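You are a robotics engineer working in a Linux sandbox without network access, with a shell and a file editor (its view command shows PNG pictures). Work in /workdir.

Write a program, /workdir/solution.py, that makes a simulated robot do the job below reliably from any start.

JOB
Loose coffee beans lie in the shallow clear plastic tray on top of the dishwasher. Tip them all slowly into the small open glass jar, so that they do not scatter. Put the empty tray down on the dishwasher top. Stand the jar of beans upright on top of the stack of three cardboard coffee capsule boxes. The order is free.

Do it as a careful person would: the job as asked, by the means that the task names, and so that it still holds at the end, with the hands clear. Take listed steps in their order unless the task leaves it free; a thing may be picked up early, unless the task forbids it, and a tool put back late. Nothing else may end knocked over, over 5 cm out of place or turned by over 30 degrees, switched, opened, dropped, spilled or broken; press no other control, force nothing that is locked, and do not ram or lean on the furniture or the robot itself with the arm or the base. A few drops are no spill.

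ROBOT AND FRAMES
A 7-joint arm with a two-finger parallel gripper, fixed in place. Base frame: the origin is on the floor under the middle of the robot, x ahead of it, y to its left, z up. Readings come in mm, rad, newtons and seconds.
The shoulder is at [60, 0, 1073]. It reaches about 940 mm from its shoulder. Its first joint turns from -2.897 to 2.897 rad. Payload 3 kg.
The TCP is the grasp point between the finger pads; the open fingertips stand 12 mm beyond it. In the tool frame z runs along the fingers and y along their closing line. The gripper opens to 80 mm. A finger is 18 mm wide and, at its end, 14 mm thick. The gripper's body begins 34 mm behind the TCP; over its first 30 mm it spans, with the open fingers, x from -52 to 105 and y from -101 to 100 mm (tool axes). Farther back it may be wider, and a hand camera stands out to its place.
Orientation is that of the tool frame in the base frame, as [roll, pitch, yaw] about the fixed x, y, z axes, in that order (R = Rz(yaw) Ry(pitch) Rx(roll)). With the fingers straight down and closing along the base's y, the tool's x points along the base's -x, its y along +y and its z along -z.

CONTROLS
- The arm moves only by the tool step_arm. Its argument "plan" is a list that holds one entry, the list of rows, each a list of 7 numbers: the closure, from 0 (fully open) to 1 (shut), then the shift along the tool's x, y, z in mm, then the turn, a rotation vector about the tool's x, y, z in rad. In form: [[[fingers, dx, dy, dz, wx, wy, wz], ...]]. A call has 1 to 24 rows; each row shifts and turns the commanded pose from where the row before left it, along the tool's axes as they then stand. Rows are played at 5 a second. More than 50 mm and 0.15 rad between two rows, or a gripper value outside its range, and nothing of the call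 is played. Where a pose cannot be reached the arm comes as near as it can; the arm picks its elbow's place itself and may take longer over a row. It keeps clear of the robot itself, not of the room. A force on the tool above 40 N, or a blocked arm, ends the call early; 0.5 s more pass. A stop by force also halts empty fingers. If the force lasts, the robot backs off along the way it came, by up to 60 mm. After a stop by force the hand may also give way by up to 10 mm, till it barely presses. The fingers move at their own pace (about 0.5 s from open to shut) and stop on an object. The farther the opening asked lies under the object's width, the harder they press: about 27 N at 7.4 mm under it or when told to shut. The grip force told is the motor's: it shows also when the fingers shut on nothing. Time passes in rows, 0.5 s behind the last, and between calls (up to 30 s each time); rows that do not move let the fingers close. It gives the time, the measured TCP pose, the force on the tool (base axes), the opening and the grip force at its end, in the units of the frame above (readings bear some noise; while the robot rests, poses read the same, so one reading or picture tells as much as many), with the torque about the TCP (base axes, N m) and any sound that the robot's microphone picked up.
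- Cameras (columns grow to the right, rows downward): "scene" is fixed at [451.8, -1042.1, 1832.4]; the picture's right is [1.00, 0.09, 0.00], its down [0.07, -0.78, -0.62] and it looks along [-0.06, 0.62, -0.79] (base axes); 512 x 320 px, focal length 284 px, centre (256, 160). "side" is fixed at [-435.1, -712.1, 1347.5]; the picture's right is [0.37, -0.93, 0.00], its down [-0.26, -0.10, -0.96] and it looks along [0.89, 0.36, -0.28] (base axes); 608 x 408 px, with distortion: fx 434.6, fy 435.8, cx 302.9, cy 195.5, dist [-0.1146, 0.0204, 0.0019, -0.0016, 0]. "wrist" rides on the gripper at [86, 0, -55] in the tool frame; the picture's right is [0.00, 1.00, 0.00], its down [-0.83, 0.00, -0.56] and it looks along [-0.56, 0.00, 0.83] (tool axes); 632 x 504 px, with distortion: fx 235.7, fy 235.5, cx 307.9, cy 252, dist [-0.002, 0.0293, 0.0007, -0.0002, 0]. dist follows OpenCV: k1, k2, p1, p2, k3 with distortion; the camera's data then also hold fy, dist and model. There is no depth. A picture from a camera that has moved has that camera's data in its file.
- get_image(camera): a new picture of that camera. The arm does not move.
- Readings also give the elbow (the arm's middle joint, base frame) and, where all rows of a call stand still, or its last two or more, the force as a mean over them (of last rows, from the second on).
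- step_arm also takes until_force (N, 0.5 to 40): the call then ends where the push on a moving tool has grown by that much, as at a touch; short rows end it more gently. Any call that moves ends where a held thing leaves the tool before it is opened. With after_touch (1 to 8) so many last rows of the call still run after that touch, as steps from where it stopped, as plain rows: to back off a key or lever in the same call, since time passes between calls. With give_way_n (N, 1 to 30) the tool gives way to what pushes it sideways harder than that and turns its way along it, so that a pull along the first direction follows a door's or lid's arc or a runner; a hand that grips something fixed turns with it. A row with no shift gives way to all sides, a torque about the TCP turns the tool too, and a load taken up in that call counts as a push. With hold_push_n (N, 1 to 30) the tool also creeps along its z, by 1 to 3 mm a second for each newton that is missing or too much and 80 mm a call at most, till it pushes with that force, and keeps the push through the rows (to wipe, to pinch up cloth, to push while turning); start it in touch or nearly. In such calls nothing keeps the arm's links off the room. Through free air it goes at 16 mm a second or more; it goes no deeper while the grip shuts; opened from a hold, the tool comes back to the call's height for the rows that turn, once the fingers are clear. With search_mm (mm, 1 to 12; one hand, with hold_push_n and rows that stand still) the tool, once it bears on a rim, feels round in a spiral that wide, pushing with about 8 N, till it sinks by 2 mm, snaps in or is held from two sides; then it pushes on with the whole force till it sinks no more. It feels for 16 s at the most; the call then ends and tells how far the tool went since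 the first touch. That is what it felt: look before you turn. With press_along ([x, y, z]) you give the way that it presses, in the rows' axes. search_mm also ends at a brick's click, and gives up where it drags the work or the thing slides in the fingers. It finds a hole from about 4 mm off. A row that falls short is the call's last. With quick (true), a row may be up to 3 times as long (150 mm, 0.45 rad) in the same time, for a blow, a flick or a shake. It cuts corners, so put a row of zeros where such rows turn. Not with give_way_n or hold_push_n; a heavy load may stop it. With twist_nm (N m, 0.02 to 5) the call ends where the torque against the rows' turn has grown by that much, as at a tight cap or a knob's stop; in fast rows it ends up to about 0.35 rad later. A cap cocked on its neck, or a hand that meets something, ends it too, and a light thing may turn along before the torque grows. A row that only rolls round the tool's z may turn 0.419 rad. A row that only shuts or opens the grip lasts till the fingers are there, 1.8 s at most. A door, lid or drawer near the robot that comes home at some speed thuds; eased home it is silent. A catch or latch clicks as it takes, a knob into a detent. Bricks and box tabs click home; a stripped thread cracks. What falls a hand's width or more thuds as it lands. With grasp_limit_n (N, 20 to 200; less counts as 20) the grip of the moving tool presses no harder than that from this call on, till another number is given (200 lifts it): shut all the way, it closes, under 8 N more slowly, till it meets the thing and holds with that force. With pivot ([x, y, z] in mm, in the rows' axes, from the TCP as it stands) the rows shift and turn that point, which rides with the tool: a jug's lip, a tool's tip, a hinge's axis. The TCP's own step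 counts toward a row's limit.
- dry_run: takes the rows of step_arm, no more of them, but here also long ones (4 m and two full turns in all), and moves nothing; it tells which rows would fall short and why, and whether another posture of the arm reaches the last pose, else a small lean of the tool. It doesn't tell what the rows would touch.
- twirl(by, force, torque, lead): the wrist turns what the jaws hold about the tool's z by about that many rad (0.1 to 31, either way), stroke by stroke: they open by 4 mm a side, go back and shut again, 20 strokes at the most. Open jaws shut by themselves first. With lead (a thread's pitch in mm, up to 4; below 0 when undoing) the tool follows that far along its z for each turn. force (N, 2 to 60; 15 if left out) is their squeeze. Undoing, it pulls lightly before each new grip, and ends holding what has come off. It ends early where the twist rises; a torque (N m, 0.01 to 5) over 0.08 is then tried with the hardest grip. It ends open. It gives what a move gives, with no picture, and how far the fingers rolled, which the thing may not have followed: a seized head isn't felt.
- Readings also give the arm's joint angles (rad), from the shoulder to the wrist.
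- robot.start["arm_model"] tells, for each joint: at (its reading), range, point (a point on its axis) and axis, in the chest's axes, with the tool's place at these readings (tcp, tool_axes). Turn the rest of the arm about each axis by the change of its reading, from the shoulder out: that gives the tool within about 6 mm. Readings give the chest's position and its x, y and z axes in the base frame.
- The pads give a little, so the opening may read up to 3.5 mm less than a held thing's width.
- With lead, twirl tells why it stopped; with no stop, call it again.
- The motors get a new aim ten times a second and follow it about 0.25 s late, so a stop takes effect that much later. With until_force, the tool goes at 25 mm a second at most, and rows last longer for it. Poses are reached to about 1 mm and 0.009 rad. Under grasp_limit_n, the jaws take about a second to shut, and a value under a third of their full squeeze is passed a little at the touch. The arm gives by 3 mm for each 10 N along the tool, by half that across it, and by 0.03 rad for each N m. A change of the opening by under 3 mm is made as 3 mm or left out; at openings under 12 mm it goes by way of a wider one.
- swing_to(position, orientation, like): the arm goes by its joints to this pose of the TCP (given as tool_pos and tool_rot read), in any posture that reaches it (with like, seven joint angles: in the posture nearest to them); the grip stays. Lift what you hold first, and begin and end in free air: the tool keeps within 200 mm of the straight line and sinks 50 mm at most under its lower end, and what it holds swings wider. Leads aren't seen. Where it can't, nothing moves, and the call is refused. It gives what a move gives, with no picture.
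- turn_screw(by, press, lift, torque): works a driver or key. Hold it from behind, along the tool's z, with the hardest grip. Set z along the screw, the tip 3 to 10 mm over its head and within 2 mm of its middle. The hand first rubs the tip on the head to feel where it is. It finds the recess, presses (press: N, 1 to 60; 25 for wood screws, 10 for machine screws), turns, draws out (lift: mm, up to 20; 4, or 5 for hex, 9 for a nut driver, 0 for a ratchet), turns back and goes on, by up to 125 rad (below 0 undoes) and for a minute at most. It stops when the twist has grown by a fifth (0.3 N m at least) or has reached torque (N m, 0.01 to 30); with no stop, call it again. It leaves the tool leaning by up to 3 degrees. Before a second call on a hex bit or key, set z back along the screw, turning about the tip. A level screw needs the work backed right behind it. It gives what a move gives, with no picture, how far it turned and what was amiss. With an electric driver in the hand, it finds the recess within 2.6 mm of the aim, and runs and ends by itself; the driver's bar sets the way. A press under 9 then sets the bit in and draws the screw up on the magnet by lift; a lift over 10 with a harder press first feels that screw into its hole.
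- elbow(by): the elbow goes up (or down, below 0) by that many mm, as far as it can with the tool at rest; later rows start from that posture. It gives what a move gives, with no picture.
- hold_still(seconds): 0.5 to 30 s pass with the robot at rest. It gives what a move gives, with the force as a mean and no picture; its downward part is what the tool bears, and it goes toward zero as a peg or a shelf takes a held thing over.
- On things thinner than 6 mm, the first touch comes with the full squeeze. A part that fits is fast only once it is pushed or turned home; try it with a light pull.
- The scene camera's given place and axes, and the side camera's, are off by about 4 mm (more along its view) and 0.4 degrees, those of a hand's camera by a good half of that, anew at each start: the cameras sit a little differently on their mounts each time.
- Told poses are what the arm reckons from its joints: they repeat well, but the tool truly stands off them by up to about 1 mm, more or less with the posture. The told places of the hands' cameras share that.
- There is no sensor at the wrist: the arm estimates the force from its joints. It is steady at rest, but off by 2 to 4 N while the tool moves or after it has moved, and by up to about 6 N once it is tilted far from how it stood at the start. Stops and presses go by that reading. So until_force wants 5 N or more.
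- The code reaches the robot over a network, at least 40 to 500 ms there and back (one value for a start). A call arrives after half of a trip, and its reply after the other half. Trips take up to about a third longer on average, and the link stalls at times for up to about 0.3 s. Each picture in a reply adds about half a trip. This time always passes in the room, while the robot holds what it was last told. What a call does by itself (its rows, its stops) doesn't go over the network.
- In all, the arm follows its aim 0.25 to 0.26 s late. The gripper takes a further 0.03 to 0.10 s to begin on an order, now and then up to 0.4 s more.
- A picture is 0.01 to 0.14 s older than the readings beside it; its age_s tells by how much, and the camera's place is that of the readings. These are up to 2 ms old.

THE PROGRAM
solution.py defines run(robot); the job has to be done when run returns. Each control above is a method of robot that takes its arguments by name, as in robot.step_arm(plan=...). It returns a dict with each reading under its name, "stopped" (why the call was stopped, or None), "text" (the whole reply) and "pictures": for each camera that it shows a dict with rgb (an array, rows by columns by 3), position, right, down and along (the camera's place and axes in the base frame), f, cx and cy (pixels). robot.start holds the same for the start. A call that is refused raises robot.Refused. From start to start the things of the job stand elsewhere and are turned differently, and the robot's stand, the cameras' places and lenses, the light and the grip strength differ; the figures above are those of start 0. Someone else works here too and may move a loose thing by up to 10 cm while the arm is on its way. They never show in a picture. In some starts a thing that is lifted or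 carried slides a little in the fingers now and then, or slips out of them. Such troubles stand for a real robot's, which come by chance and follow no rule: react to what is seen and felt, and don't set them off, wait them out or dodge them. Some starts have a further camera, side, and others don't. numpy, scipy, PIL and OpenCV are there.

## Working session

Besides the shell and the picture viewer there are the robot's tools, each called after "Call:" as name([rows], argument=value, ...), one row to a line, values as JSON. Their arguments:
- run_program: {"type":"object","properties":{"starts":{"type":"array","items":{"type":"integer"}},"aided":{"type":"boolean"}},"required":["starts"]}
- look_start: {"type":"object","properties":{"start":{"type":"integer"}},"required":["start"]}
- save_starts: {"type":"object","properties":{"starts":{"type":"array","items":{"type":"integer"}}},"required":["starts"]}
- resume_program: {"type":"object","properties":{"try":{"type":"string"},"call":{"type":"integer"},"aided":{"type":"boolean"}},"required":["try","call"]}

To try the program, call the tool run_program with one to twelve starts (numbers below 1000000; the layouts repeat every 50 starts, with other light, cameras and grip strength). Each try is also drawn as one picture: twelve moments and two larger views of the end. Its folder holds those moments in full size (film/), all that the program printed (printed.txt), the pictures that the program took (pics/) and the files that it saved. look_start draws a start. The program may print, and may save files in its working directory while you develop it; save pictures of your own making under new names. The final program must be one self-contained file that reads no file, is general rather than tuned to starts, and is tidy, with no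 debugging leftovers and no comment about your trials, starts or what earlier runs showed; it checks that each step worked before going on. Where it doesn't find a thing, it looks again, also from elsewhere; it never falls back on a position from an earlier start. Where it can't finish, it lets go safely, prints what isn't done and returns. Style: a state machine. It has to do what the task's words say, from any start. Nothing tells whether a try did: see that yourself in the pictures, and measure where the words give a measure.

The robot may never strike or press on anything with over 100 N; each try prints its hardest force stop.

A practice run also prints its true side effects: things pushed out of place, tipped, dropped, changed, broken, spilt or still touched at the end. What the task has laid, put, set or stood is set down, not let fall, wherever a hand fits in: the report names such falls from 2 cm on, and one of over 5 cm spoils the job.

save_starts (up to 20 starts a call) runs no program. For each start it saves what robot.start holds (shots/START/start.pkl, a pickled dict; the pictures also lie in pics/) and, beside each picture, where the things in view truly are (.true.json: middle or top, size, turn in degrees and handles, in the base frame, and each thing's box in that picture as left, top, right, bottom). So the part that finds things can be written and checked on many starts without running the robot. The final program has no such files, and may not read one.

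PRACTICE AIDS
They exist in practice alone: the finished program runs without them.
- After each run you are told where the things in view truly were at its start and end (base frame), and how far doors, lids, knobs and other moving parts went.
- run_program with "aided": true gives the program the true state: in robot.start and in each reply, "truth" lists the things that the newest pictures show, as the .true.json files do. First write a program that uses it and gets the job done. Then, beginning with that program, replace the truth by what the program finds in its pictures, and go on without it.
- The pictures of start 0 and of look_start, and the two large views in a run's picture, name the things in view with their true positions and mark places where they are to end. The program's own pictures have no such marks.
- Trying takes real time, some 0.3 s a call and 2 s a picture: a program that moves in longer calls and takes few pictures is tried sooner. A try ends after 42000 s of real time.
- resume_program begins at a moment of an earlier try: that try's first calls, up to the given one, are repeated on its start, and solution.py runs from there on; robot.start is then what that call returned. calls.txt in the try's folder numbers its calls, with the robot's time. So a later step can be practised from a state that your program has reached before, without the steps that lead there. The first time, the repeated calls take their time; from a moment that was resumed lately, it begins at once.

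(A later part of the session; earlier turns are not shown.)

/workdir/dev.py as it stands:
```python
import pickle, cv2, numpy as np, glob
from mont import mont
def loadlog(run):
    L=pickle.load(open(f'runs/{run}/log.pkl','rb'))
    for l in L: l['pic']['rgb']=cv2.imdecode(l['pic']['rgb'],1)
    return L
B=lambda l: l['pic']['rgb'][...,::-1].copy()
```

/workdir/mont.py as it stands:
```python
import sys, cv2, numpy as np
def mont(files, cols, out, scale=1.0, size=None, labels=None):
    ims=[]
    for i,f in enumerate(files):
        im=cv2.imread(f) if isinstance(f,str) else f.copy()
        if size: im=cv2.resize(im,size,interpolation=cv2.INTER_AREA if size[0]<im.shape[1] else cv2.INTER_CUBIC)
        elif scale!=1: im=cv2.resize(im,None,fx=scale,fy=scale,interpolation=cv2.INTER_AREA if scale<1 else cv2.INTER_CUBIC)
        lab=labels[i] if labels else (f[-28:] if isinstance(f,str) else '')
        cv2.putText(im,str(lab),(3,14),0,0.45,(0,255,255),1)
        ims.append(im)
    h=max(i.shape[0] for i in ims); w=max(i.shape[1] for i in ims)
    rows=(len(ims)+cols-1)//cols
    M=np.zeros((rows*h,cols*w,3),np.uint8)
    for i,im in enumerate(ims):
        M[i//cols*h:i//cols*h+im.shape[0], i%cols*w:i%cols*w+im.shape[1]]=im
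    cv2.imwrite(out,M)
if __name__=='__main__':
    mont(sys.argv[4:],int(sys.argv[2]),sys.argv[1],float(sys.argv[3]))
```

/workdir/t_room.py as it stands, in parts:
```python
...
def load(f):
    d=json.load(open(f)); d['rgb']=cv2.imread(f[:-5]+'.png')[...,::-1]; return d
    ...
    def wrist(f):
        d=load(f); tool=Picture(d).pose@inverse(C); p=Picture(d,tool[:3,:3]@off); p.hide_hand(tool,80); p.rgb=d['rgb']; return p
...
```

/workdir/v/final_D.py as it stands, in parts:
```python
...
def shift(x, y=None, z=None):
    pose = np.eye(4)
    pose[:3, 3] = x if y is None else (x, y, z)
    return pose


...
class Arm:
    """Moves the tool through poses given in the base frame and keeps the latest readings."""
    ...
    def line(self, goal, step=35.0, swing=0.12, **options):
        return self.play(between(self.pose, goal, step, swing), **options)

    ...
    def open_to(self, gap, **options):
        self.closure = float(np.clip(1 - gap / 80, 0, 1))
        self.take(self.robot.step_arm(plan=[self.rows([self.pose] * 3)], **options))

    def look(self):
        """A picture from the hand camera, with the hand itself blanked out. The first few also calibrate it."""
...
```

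View /workdir/v/cnt3.png

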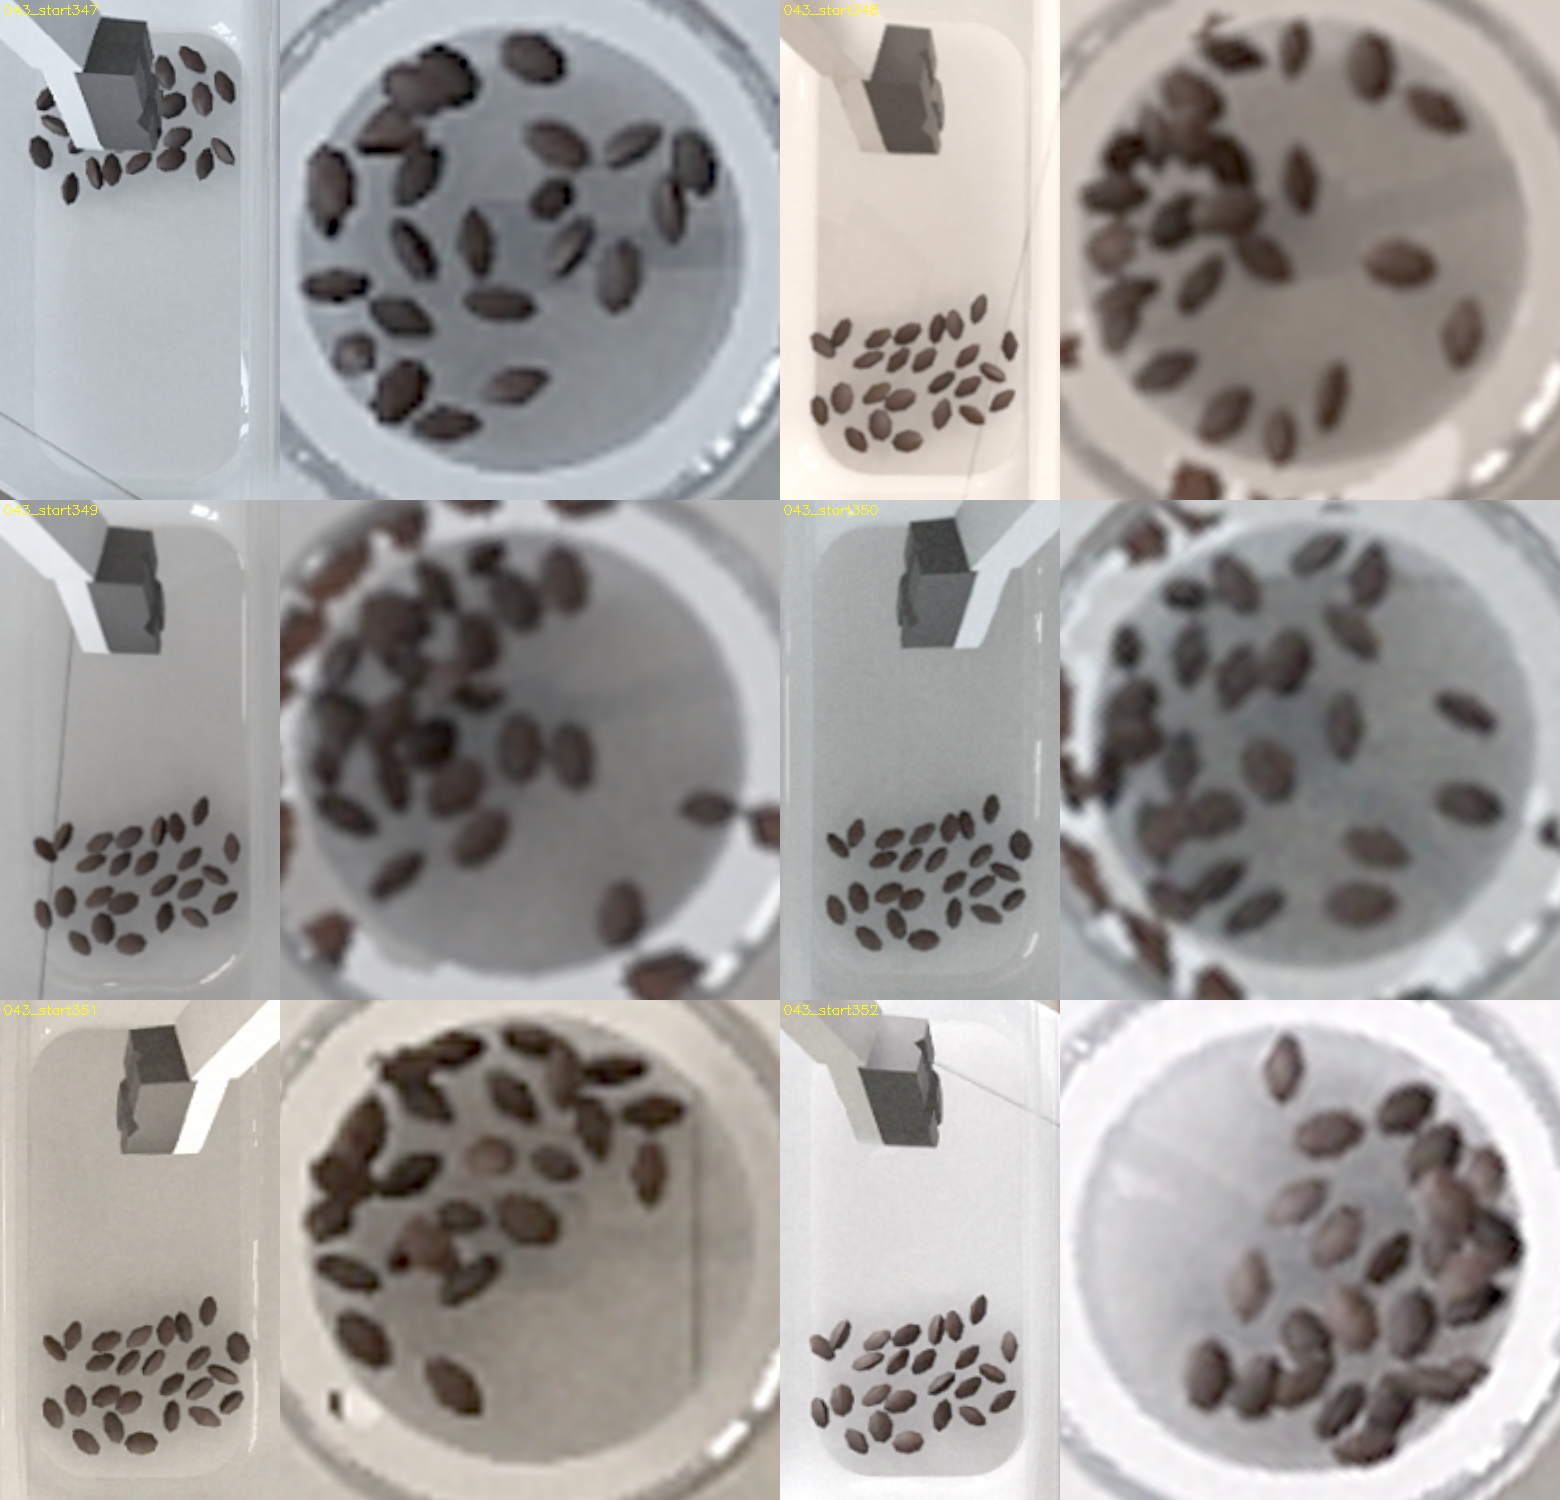

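View /workdir/v/cnt4.png

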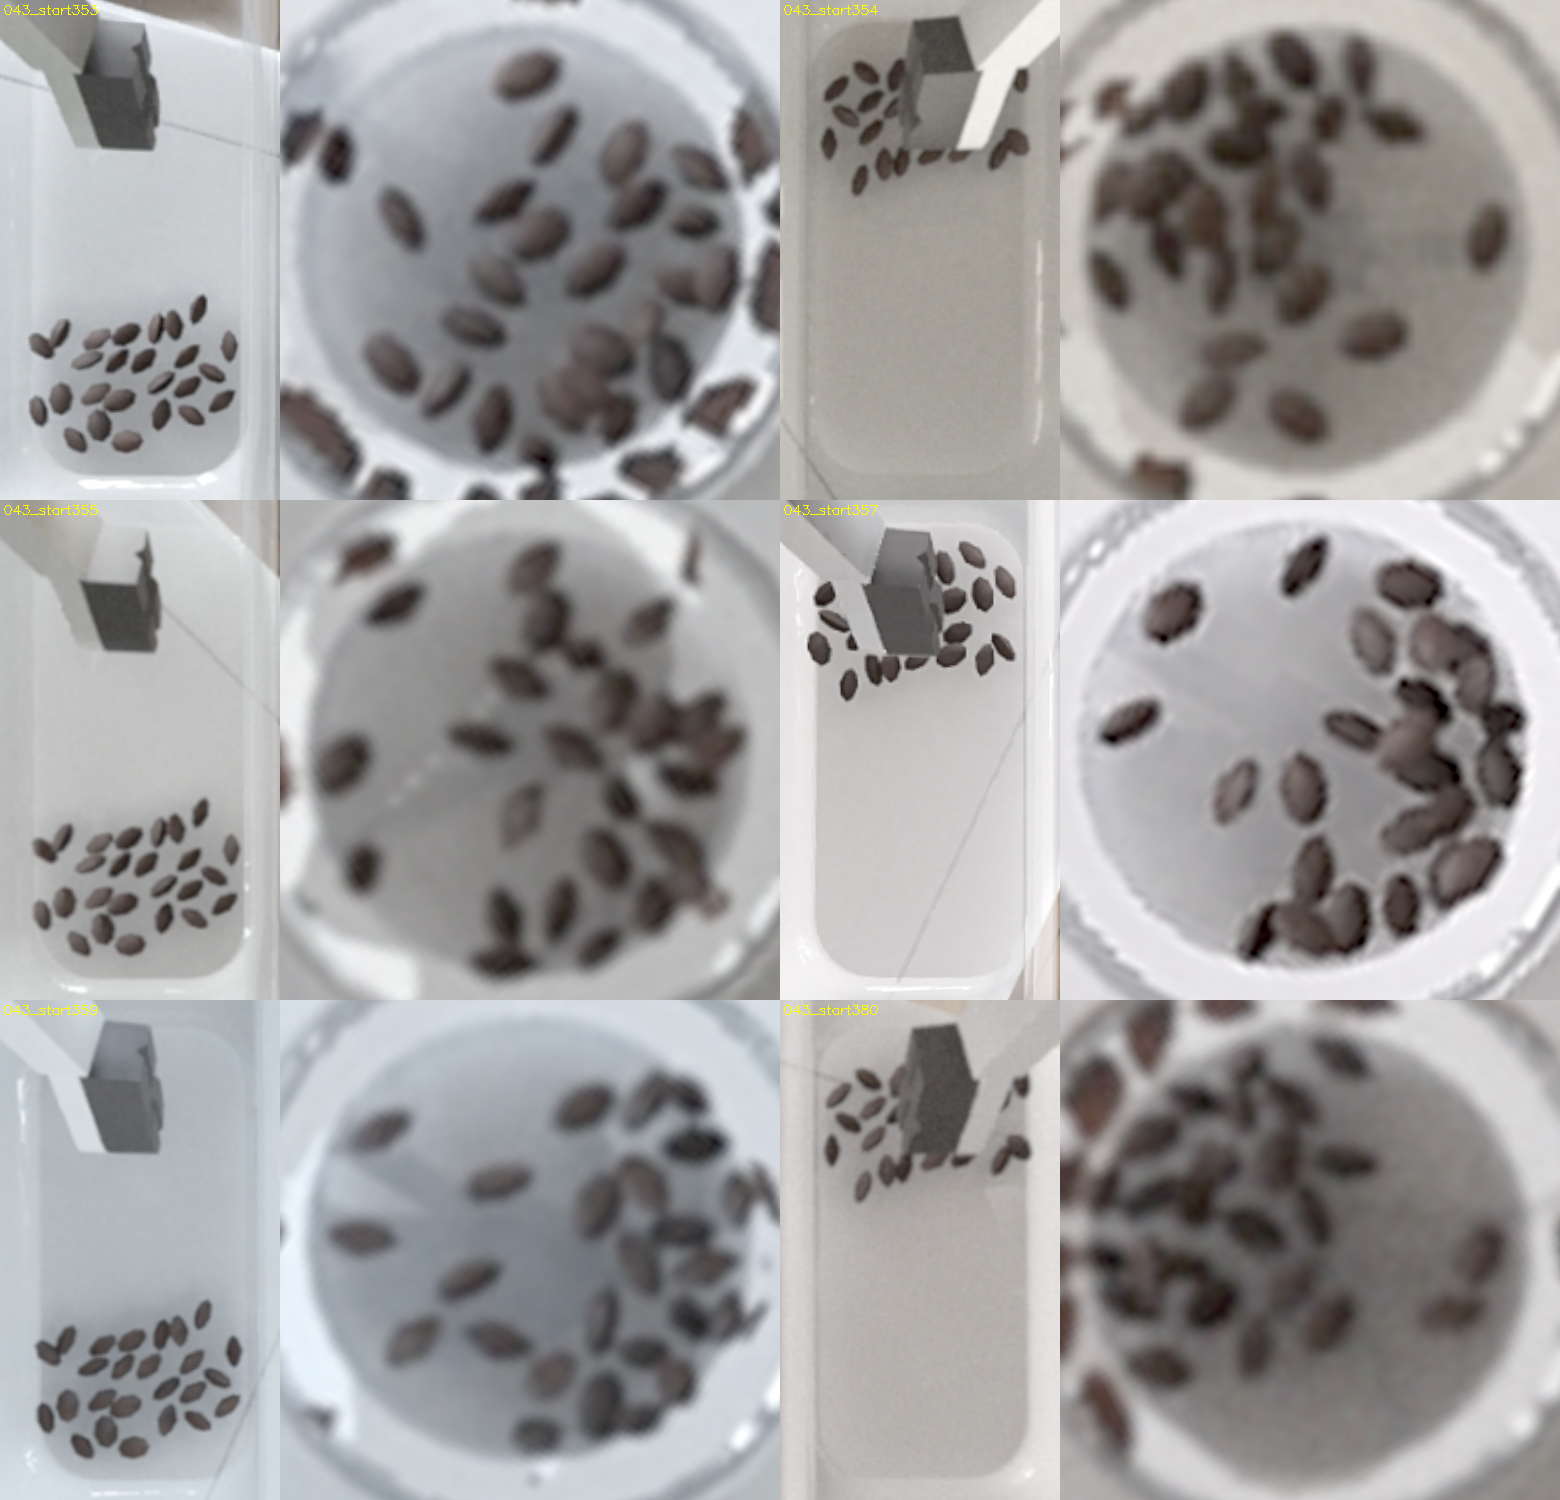

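```bash
cd /workdir && P=runs/043_start351/pics; python3 mont.py v/s351.png 3 0.9 $P/0{22,28,30,34,38,42}_wrist.png; for n in 022 028 030 034 038; do python3 -c "
import json;d=json.load(open('$P/${n}_wrist.json'));print('$n',d['position'])"; done; grep -n "^LOW\|^HIGH\|^HOVER\|LOW, " solution.py | head; sed -n '1406,1501p' solution.py
```

```text
022 [412.1, -330.4, 1089.5]
028 [264.8, -735.6, 1053.3]
030 [266.2, -736.3, 1054.2]
034 [265.4, -735.5, 989.4]
038 [264.7, -735.7, 1010.5]
827:LOW, HIGH = 22.0, 88.0  # carrying heights: just off the top, and over the jar
829:HOVER = 65.0            # the hand looks from this far over a grip
883:            for height in (LOW, HIGH):
944:                low = glide(start, foot, 0.0, TOP_Z + LOW, count=6)
952:                for height in (LOW, HIGH):
992:    standing = np.array([shift(0, 0, z) @ raised(t * DEG) for z, t in ((LOW, 45), (LOW, 68), (LOW, 90), (5, 90))])
    def move(self, kind):
        self.pick_up(kind)
        self.carry(self.plan["carry"][1:-1])
        self.set_down(self.plan["carry"][-1])

    def pick_up(self, kind):
        arm, pose, grip = self.arm, self.plan["start"], self.plan["grip"]
        arm.closure = 1 - kind.opening / 80
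        try:
            self.travel(shift(0, 0, HOVER) @ pose @ grip, self.plan["posture"], twist=0.12)
        except Stuck:
            self.ruled_out.append(self.plan)
            raise
        for look in range(5):
            seen, score = refit(arm.look(), kind.edges, pose, 12, kind.spin)
            moved, pose = apart(seen, pose)[0], seen
            if score < 0.53 or look == 4:
                raise Stuck(f"the {kind.name} is no longer where it was")
            if look and moved < 2:
                break
            arm.line(shift(0, 0, HOVER) @ pose @ grip)
        self.places[kind] = self.hints[kind] = pose
        if not arm.reaches(self.plan["path"]):
            self.ruled_out.append(self.plan)
            raise Stuck(f"the arm cannot carry the {kind.name} that way")
        if not arm.line(pose @ grip, step=13, until_force=12):
            self.ruled_out.append(self.plan)
            raise Stuck(f"the hand met something on its way down to the {kind.name}")
        seen, score = refit(arm.look(), kind.edges, pose, 8, kind.spin / 2)
        if score < 0.42 or apart(seen, pose)[0] > 5:
            raise Stuck(f"the {kind.name} moved under the hand")
        arm.open_to(kind.squeeze)
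        if not arm.holds():
            raise Stuck(f"the fingers missed the {kind.name}")
        self.load, self.grip, self.trail = kind, grip, [pose]
        del self.places[kind]
        self.advance(between(pose, shift(0, 0, LOW) @ pose, 8, 1))

    def carry(self, poses):
        poses = smooth([self.trail[-1], *poses], 20, 0.08)
        for part in np.array_split(np.array(poses), 1 + len(poses) // 10):
            self.advance(part)

    def advance(self, poses):
        """Move the held thing through the poses, then check that it is still held as it was."""
        arm, kind = self.arm, self.load
        arrived = arm.play([pose @ self.grip for pose in poses])
        here = arm.pose @ inverse(self.grip)
        self.trail += list(poses[:1 + np.argmin([np.dot(apart(p, here), (1, 100)) for p in poses])])
        picture = self.check_grip()
        slide, swing = apart(self.grip, self.plan["grip"])
        if (slide > 8 or swing > 6 * DEG + kind.sag * 1.5) and self.trail[-1][2, 3] < TOP_Z + 200:
            raise Stuck(f"the {kind.name} slid in the fingers")
        if not arrived:
            self.ruled_out.append(self.plan)
            raise Stuck(f"the arm was stopped while carrying the {kind.name}")
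        return picture

    def check_grip(self):
        """See how the held thing sits in the fingers now."""
        arm, kind = self.arm, self.load
        if not arm.holds():
            self.load = None
            raise Stuck(f"the {kind.name} slipped out of the fingers")
        picture = arm.look()
        if kind is not FALLEN:
            self.grip = inverse(fit_held(picture, kind, arm.pose, self.grip)[0]) @ arm.pose
        return picture

    def set_down(self, pose):
        """Lower the held thing until it stands at the pose, open the fingers and lift them off."""
        arm, kind = self.arm, self.load
        on_stack = pose[2, 3] > TOP_Z + HIGH
        for _ in range(5):
            goal = pose @ self.grip
            near = shift(0, 0, np.clip(arm.pose[2, 3] - goal[2, 3], 0, 6)) @ goal
            below = shift(0, 0, -14 if on_stack else -5) @ goal
            untouched = arm.play(between(arm.pose, near, 5, 0.03) + between(near, below, 2, 1), until_force=6)
            if untouched and on_stack:
                raise Stuck(f"nothing bears the {kind.name}")
            self.check_grip()
            height = (arm.pose @ inverse(self.grip))[2, 3] - pose[2, 3]
            if height < 4:
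                break
        if height > 12:
            raise Stuck(f"the {kind.name} does not come down")
        self.load = None
        self.release(kind.opening)
        if kind is FALLEN and pose[2, 2] < 0.5:
            kind, pose = JAR, pose @ LYING
        seen, score = refit(arm.look(), kind.edges, pose, 12, kind.spin)
        self.hints[kind] = seen
        if score < 0.53:
            raise Stuck(f"the {kind.name} does not stand where it was put")
        self.places[kind] = seen
```

View /workdir/v/s351.png

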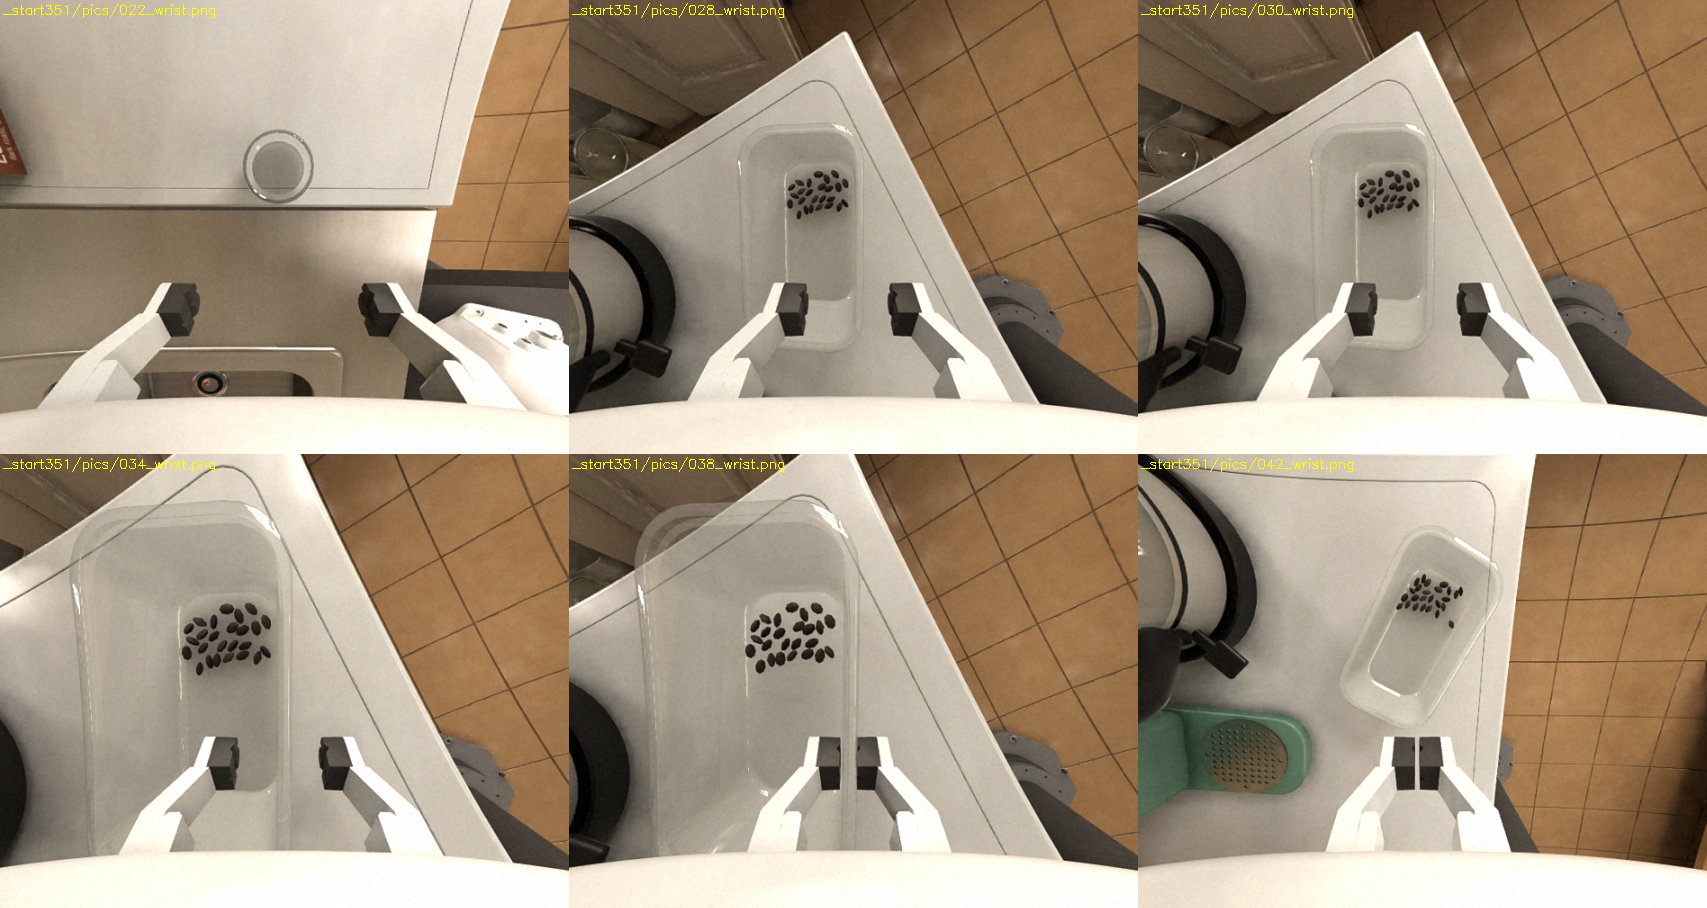

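```bash
cd /workdir && cat > t_c347.py <<'E'
from lib import *
import warnings; warnings.simplefilter('ignore')
tiles=[];labs=[]
for f in sorted(glob.glob('runs/043_start347/pics/*wrist.json')):
    n=int(f[-14:-11])
    if not 108<=n<=205: continue
    d=json.load(open(f)); print(n,d['position'])
P='runs/043_start347/pics/'
mont([P+f'{n}_wrist.png' for n in (116,129,131,134,138,140,142,145,147,149,152,155)],4,'v/s347d.png',0.7)
E
python3 t_c347.py
```

```text
108 [448.6, -704.8, 989.3]
111 [448.1, -704.9, 1054.1]
113 [395.4, -711.4, 1089.9]
116 [339.1, -481.5, 1089.0]
123 [678.5, -319.6, 1377.6]
129 [370.6, -535.9, 1038.5]
131 [371.4, -536.8, 1037.8]
134 [371.0, -536.3, 973.9]
138 [372.2, -535.7, 995.5]
140 [504.9, -429.7, 996.0]
142 [541.6, -400.9, 1119.8]
145 [539.6, -401.6, 1280.2]
147 [678.4, -381.9, 1282.0]
149 [814.8, -363.1, 1282.0]
152 [823.5, -349.1, 1237.4]
155 [823.4, -349.5, 1303.2]
157 [636.8, -315.1, 1377.3]
160 [396.3, -711.8, 1089.2]
162 [584.3, -321.6, 1110.6]
164 [465.3, -312.2, 1109.9]
171 [355.4, -240.0, 1109.8]
173 [354.7, -401.8, 1109.0]
175 [395.4, -541.1, 1110.2]
178 [373.9, -691.2, 1109.3]
180 [722.2, -277.8, 1223.2]
183 [320.3, -585.5, 1075.0]
191 [277.9, -509.8, 982.0]
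197 [278.5, -508.1, 981.8]
205 [797.7, -347.2, 1327.9]
```

View /workdir/v/s347d.png

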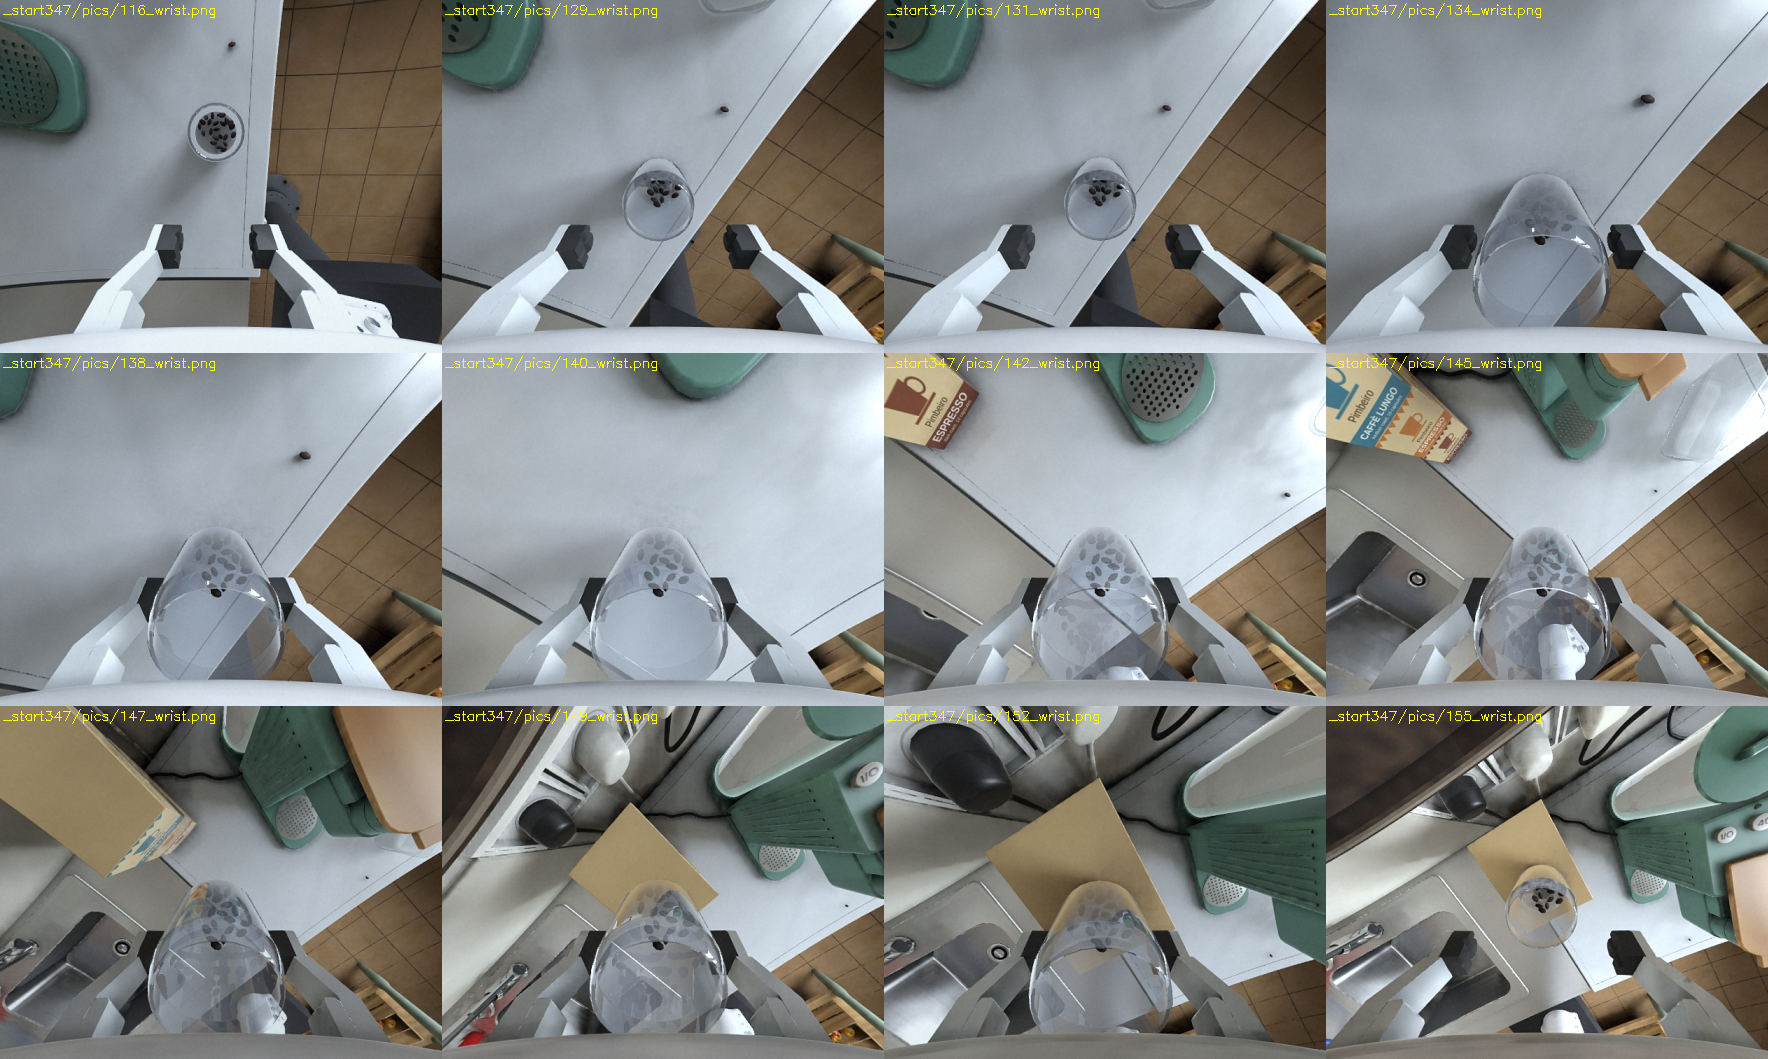

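```bash
cd /workdir && cat > t_c347.py <<'E'
from lib import *
P='runs/043_start347/pics/'
T=[]
for n,(u,v,r) in {116:(308,189,36),138:(316,306,52),140:(316,306,52),142:(316,306,52),131:(308,272,40),205:(311,285,40)}.items():
    im=cv2.imread(P+f'{n}_wrist.png')[v-r:v+r,u-r:u+r].astype(np.float32)
    im=cv2.resize(im,(600,600),interpolation=cv2.INTER_LANCZOS4)
    lo,hi=np.percentile(im,(3 if n in(138,140,142) else 0,97)); im=((im-lo)/(hi-lo)).clip(0,1)**(1 if n in (138,140,142) else .55)
    T.append((im*255).astype(np.uint8))
mont(T,3,'v/s347e.png',labels=[116,138,140,142,131,205])
E
python3 t_c347.py; sed -n '916,936p;1027,1035p' solution.py
```

```text
def pour_plans(room, jar, tray):
    """Ranked plans to take the tray, bring it to the jar and tip it."""
    ways = heading(room.top) + np.arange(-180, 180, 10) * DEG
    block = [jar_block(jar)]
    plans = []
    for side in (1, -1):
        grip = pinch(side)
        pours = np.array([[tipped(jar, way, side, t) for t in np.linspace(0, FULL_TILT, 7)] for way in ways])
        margin = np.minimum(room.ease(pours @ grip, things=block)[0],
                            room.load_ease(pours, TRAY_BALLS, [stack_block(room.stack)]))
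        for start in (tray, tray @ turn("z", np.pi)):
            if room.ease([[shift(0, 0, HOVER) @ start @ grip, start @ grip]], things=block)[0][0] < 0.2:
                continue
            for k in np.argsort(-margin)[:7]:
                if margin[k] > 0.2:
                    plans += [dict(start=start, side=side, grip=grip, way=ways[k], carry=carry, tilts=[pours[k, 1:]],
                                   margin=min(clear + 0.5, margin[k] + 0.3), cost=cost)
                              for carry, clear, cost in tray_ways(room, start, pours[k, 0], block)]
    return ranked(room, plans, block)


def pouring_spots(room, tray):
    """Places on the dishwasher top where the jar may stand for the pouring."""
    spots = np.array([room.spot(u, v) for u in (75, 110, 150) for v in (215, 170, 120, 60)])
    return spots[block_gap(carried(spots, JAR_BALLS), [tray_block(tray)]) > 45]


# ---------------------------------------------------------------- the job

@dataclass(eq=False)
```

View /workdir/v/s347e.png

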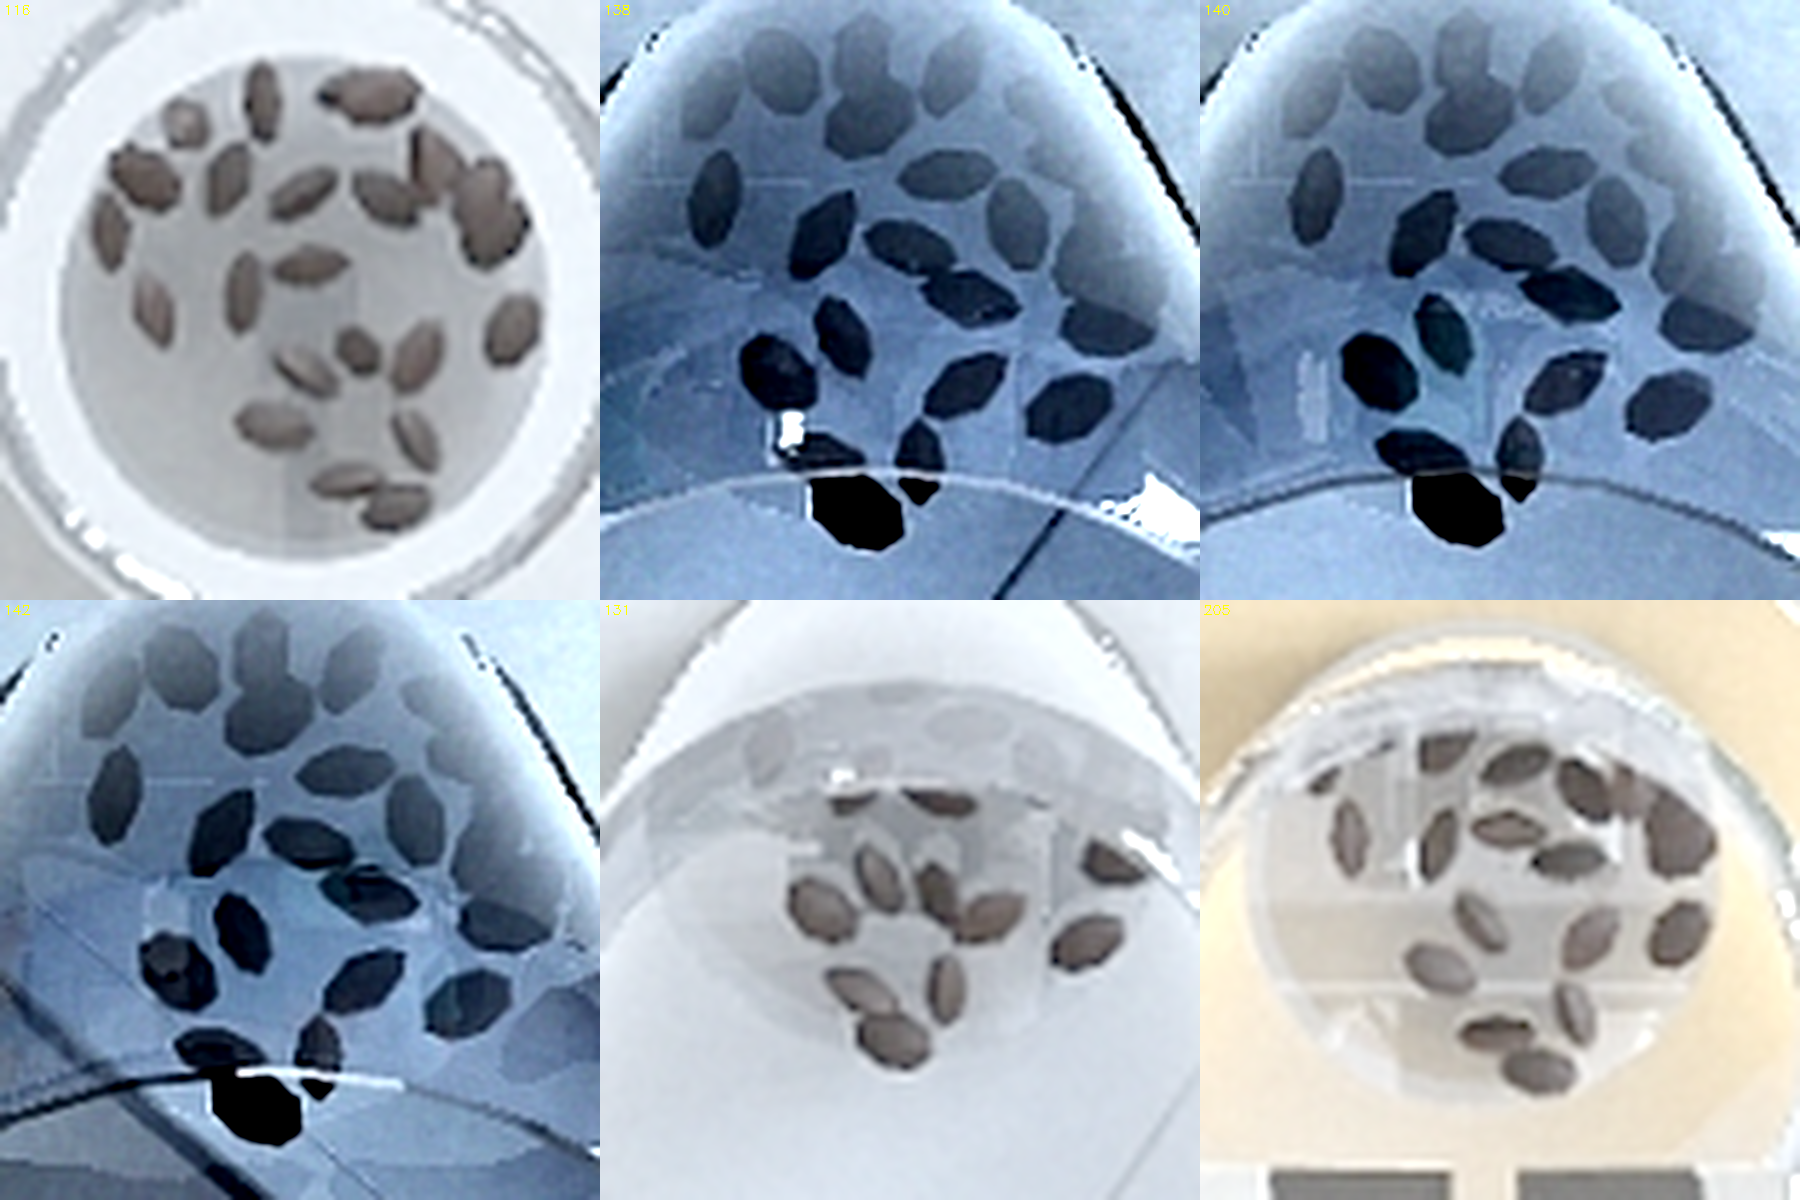

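```bash
cd /workdir && cmp solution.py v/final_D.py && sed -n '742,806p' v/final_D.py && { cat v/final_D.py; cat <<'E'


def run(robot):
    arm = Arm(robot)
    arm.closure = 0.95
    print(arm.pose[:3, 3], arm.gap)
    arm.line(shift(-110, 0, 0) @ arm.pose, step=15)
    arm.look()
    arm.open_to(30)
    print(robot.hold_still(seconds=3)["text"][-300:])
    arm.look()
E
} > solution.py
```

```text
class Arm:
    """Moves the tool through poses given in the base frame and keeps the latest readings."""

    def __init__(self, robot):
        self.robot = robot
        self.closure = 0.0
        self.camera_offset = np.zeros(3)
        self.finger_views = []
        self.take(robot.start)

    def take(self, reply):
        self.reply = reply
        self.pose = shift(reply["tool_pos"])
        self.pose[:3, :3] = Rotation.from_euler("xyz", reply["tool_rot"]).as_matrix()
        self.joints = np.array(reply["joint angles"])
        self.gap = reply["finger_gap"]
        return reply

    def rows(self, poses):
        rows, last = [], self.pose
        for pose in poses:
            step = inverse(last) @ pose
            rows.append([float(v) for v in (self.closure, *step[:3, 3], *rotvec(step))])
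            last = pose
        return rows

    def play(self, poses, **options):
        """Go through the poses, one a row. True if the tool got to the last one."""
        poses = list(poses)
        while poses:
            part = between(self.pose, poses.pop(0), 48, 0.145)
            room = 24 - len(part)
            part, poses = part + poses[:room], poses[room:]
            self.take(self.robot.step_arm(plan=[self.rows(part)], **options))
            distance, angle = apart(self.pose, part[-1])
            if self.reply["stopped"] or distance > 6 or angle > 0.05:
                return False
        return True

    def holds(self):
        """Whether the fingers have stopped on something wider than the opening asked for."""
        return 1.2 < self.gap - 80 * (1 - self.closure) < 17

    def in_touch(self):
        """Whether the last move ended against something."""
        return bool(self.reply["stopped"]) or np.linalg.norm(self.reply["contact_force"]) > 11

    def reaches(self, poses):
        """Whether the arm can follow the poses from its present posture."""
        return "would fall short" not in self.robot.dry_run(plan=[self.rows(poses)])

    def line(self, goal, step=35.0, swing=0.12, **options):
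        return self.play(between(self.pose, goal, step, swing), **options)

    def swing(self, pose, posture):
        """Go to the pose by the joints, ending in about that posture. True if the tool got there."""
        angles = Rotation.from_matrix(pose[:3, :3]).as_euler("xyz").tolist()
        self.take(self.robot.swing_to(position=pose[:3, 3].tolist(), orientation=angles, like=posture.tolist()))
        return not self.in_touch()

    def open_to(self, gap, **options):
        self.closure = float(np.clip(1 - gap / 80, 0, 1))
        self.take(self.robot.step_arm(plan=[self.rows([self.pose] * 3)], **options))

    def look(self):
```

Call:
resume_program(try="043_start347", call=164)

```text
start 347: the program ran to its end; ended at 296 s after 5 calls; force stops 0; side effects: none; picture: runs/044_start347/film.png
truly, at the start (base frame, mm): food box middle [374.0, -755.0, 880.0], turned -59.0 degrees; yoghurt jar middle [407.0, -560.0, 885.0], turned 81.0 degrees; dishwasher top top [385.0, -540.0, 850.0], turned -90.0 degrees; sealed box of medium roast capsules middle [788.0, -317.0, 1072.0], turned -90.0 degrees
truly, at the end (base frame, mm): food box middle [396.0, -711.0, 880.0], turned -59.0 degrees; yoghurt jar middle [768.0, -317.0, 1152.0], turned 113.0 degrees; dishwasher top top [385.0, -540.0, 850.0], turned -90.0 degrees; sealed box of medium roast capsules middle [789.0, -317.0, 1072.0], turned -90.0 degrees; kettle switch middle [552.0, -657.0, 888.0], turned to 0.0 degrees (shut 0.0, open 14.0); capsule lid middle [600.0, -542.0, 1099.0], turned to -0.0 degrees (shut 0.0, open 85.0); glass kettle middle [601.0, -711.0, 973.0], turned 132.0 degrees; kettle base middle [625.0, -738.0, 861.0], turned 132.0 degrees
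truly, parts that move: capsule lid turns from 0 (shut) to 85 (open) degrees: -0 at the start, -0 to -0 on the way, -0 at the end; coffee machine power button slides from 0 (shut) to 3 (open) mm: -0 at the start, -0 to -0 on the way, -0 at the end; coffee machine espresso button slides from 0 (shut) to 3 (open) mm: -0 at the start, -0 to -0 on the way, -0 at the end; coffee machine lungo button slides from 0 (shut) to 3 (open) mm: -0 at the start, -0 to -0 on the way, -0 at the end; kettle lid turns from 0 (shut) to 82 (open) degrees: -0 at the start, -0 to -0 on the way, -0 at the end; kettle switch turns from 0 (shut) to 14 (open) degrees: 0 at the start, 0 to 0 on the way, 0 at the end; dishwasher programme dial turns from 0 (shut) to 120 (open) degrees: 0 at the start, 0 to 0 on the way, 0 at the end; dishwasher door turns from 0 (shut) to 88 (open) degrees: 0 at the start, 0 to 0 on the way, 0 at the end
[ 321.1 -582.9  927.3] 3.7
, 0.4, 0.5]
mean force: [0.59, 0.43, 0.48]
torque: [0.02, 0.15, -0.01]
finger_gap: 29.6
grip_force: 0.0
joint angles: [-1.232, 0.337, -0.087, 2.012, 0.04, 0.792, -0.297]
elbow: [114.0, -174.0, 1343.9]
chest position: [0.2, -0.1, 1073.0]
chest axes: [[1.0, 0.0, 0.0], [0.0, 1.0, 0.0], [0.0, 0.0, 1.0]]
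```

```bash
cd /workdir && cp v/final_D.py solution.py && cmp solution.py v/final_D.py && echo restored && ls -d runs/044* && ls runs/044*/pics | tail
```

```text
restored
runs/044_start347
201_wrist.json
201_wrist.png
204_wrist.json
204_wrist.png
```

```bash
cd /workdir && P=runs/044_start347/pics; python3 mont.py v/s044.png 2 1.2 $P/201_wrist.png $P/204_wrist.png; python3 -c "import mujoco" 2>&1 | tail -1; nproc
```

```text
2
```

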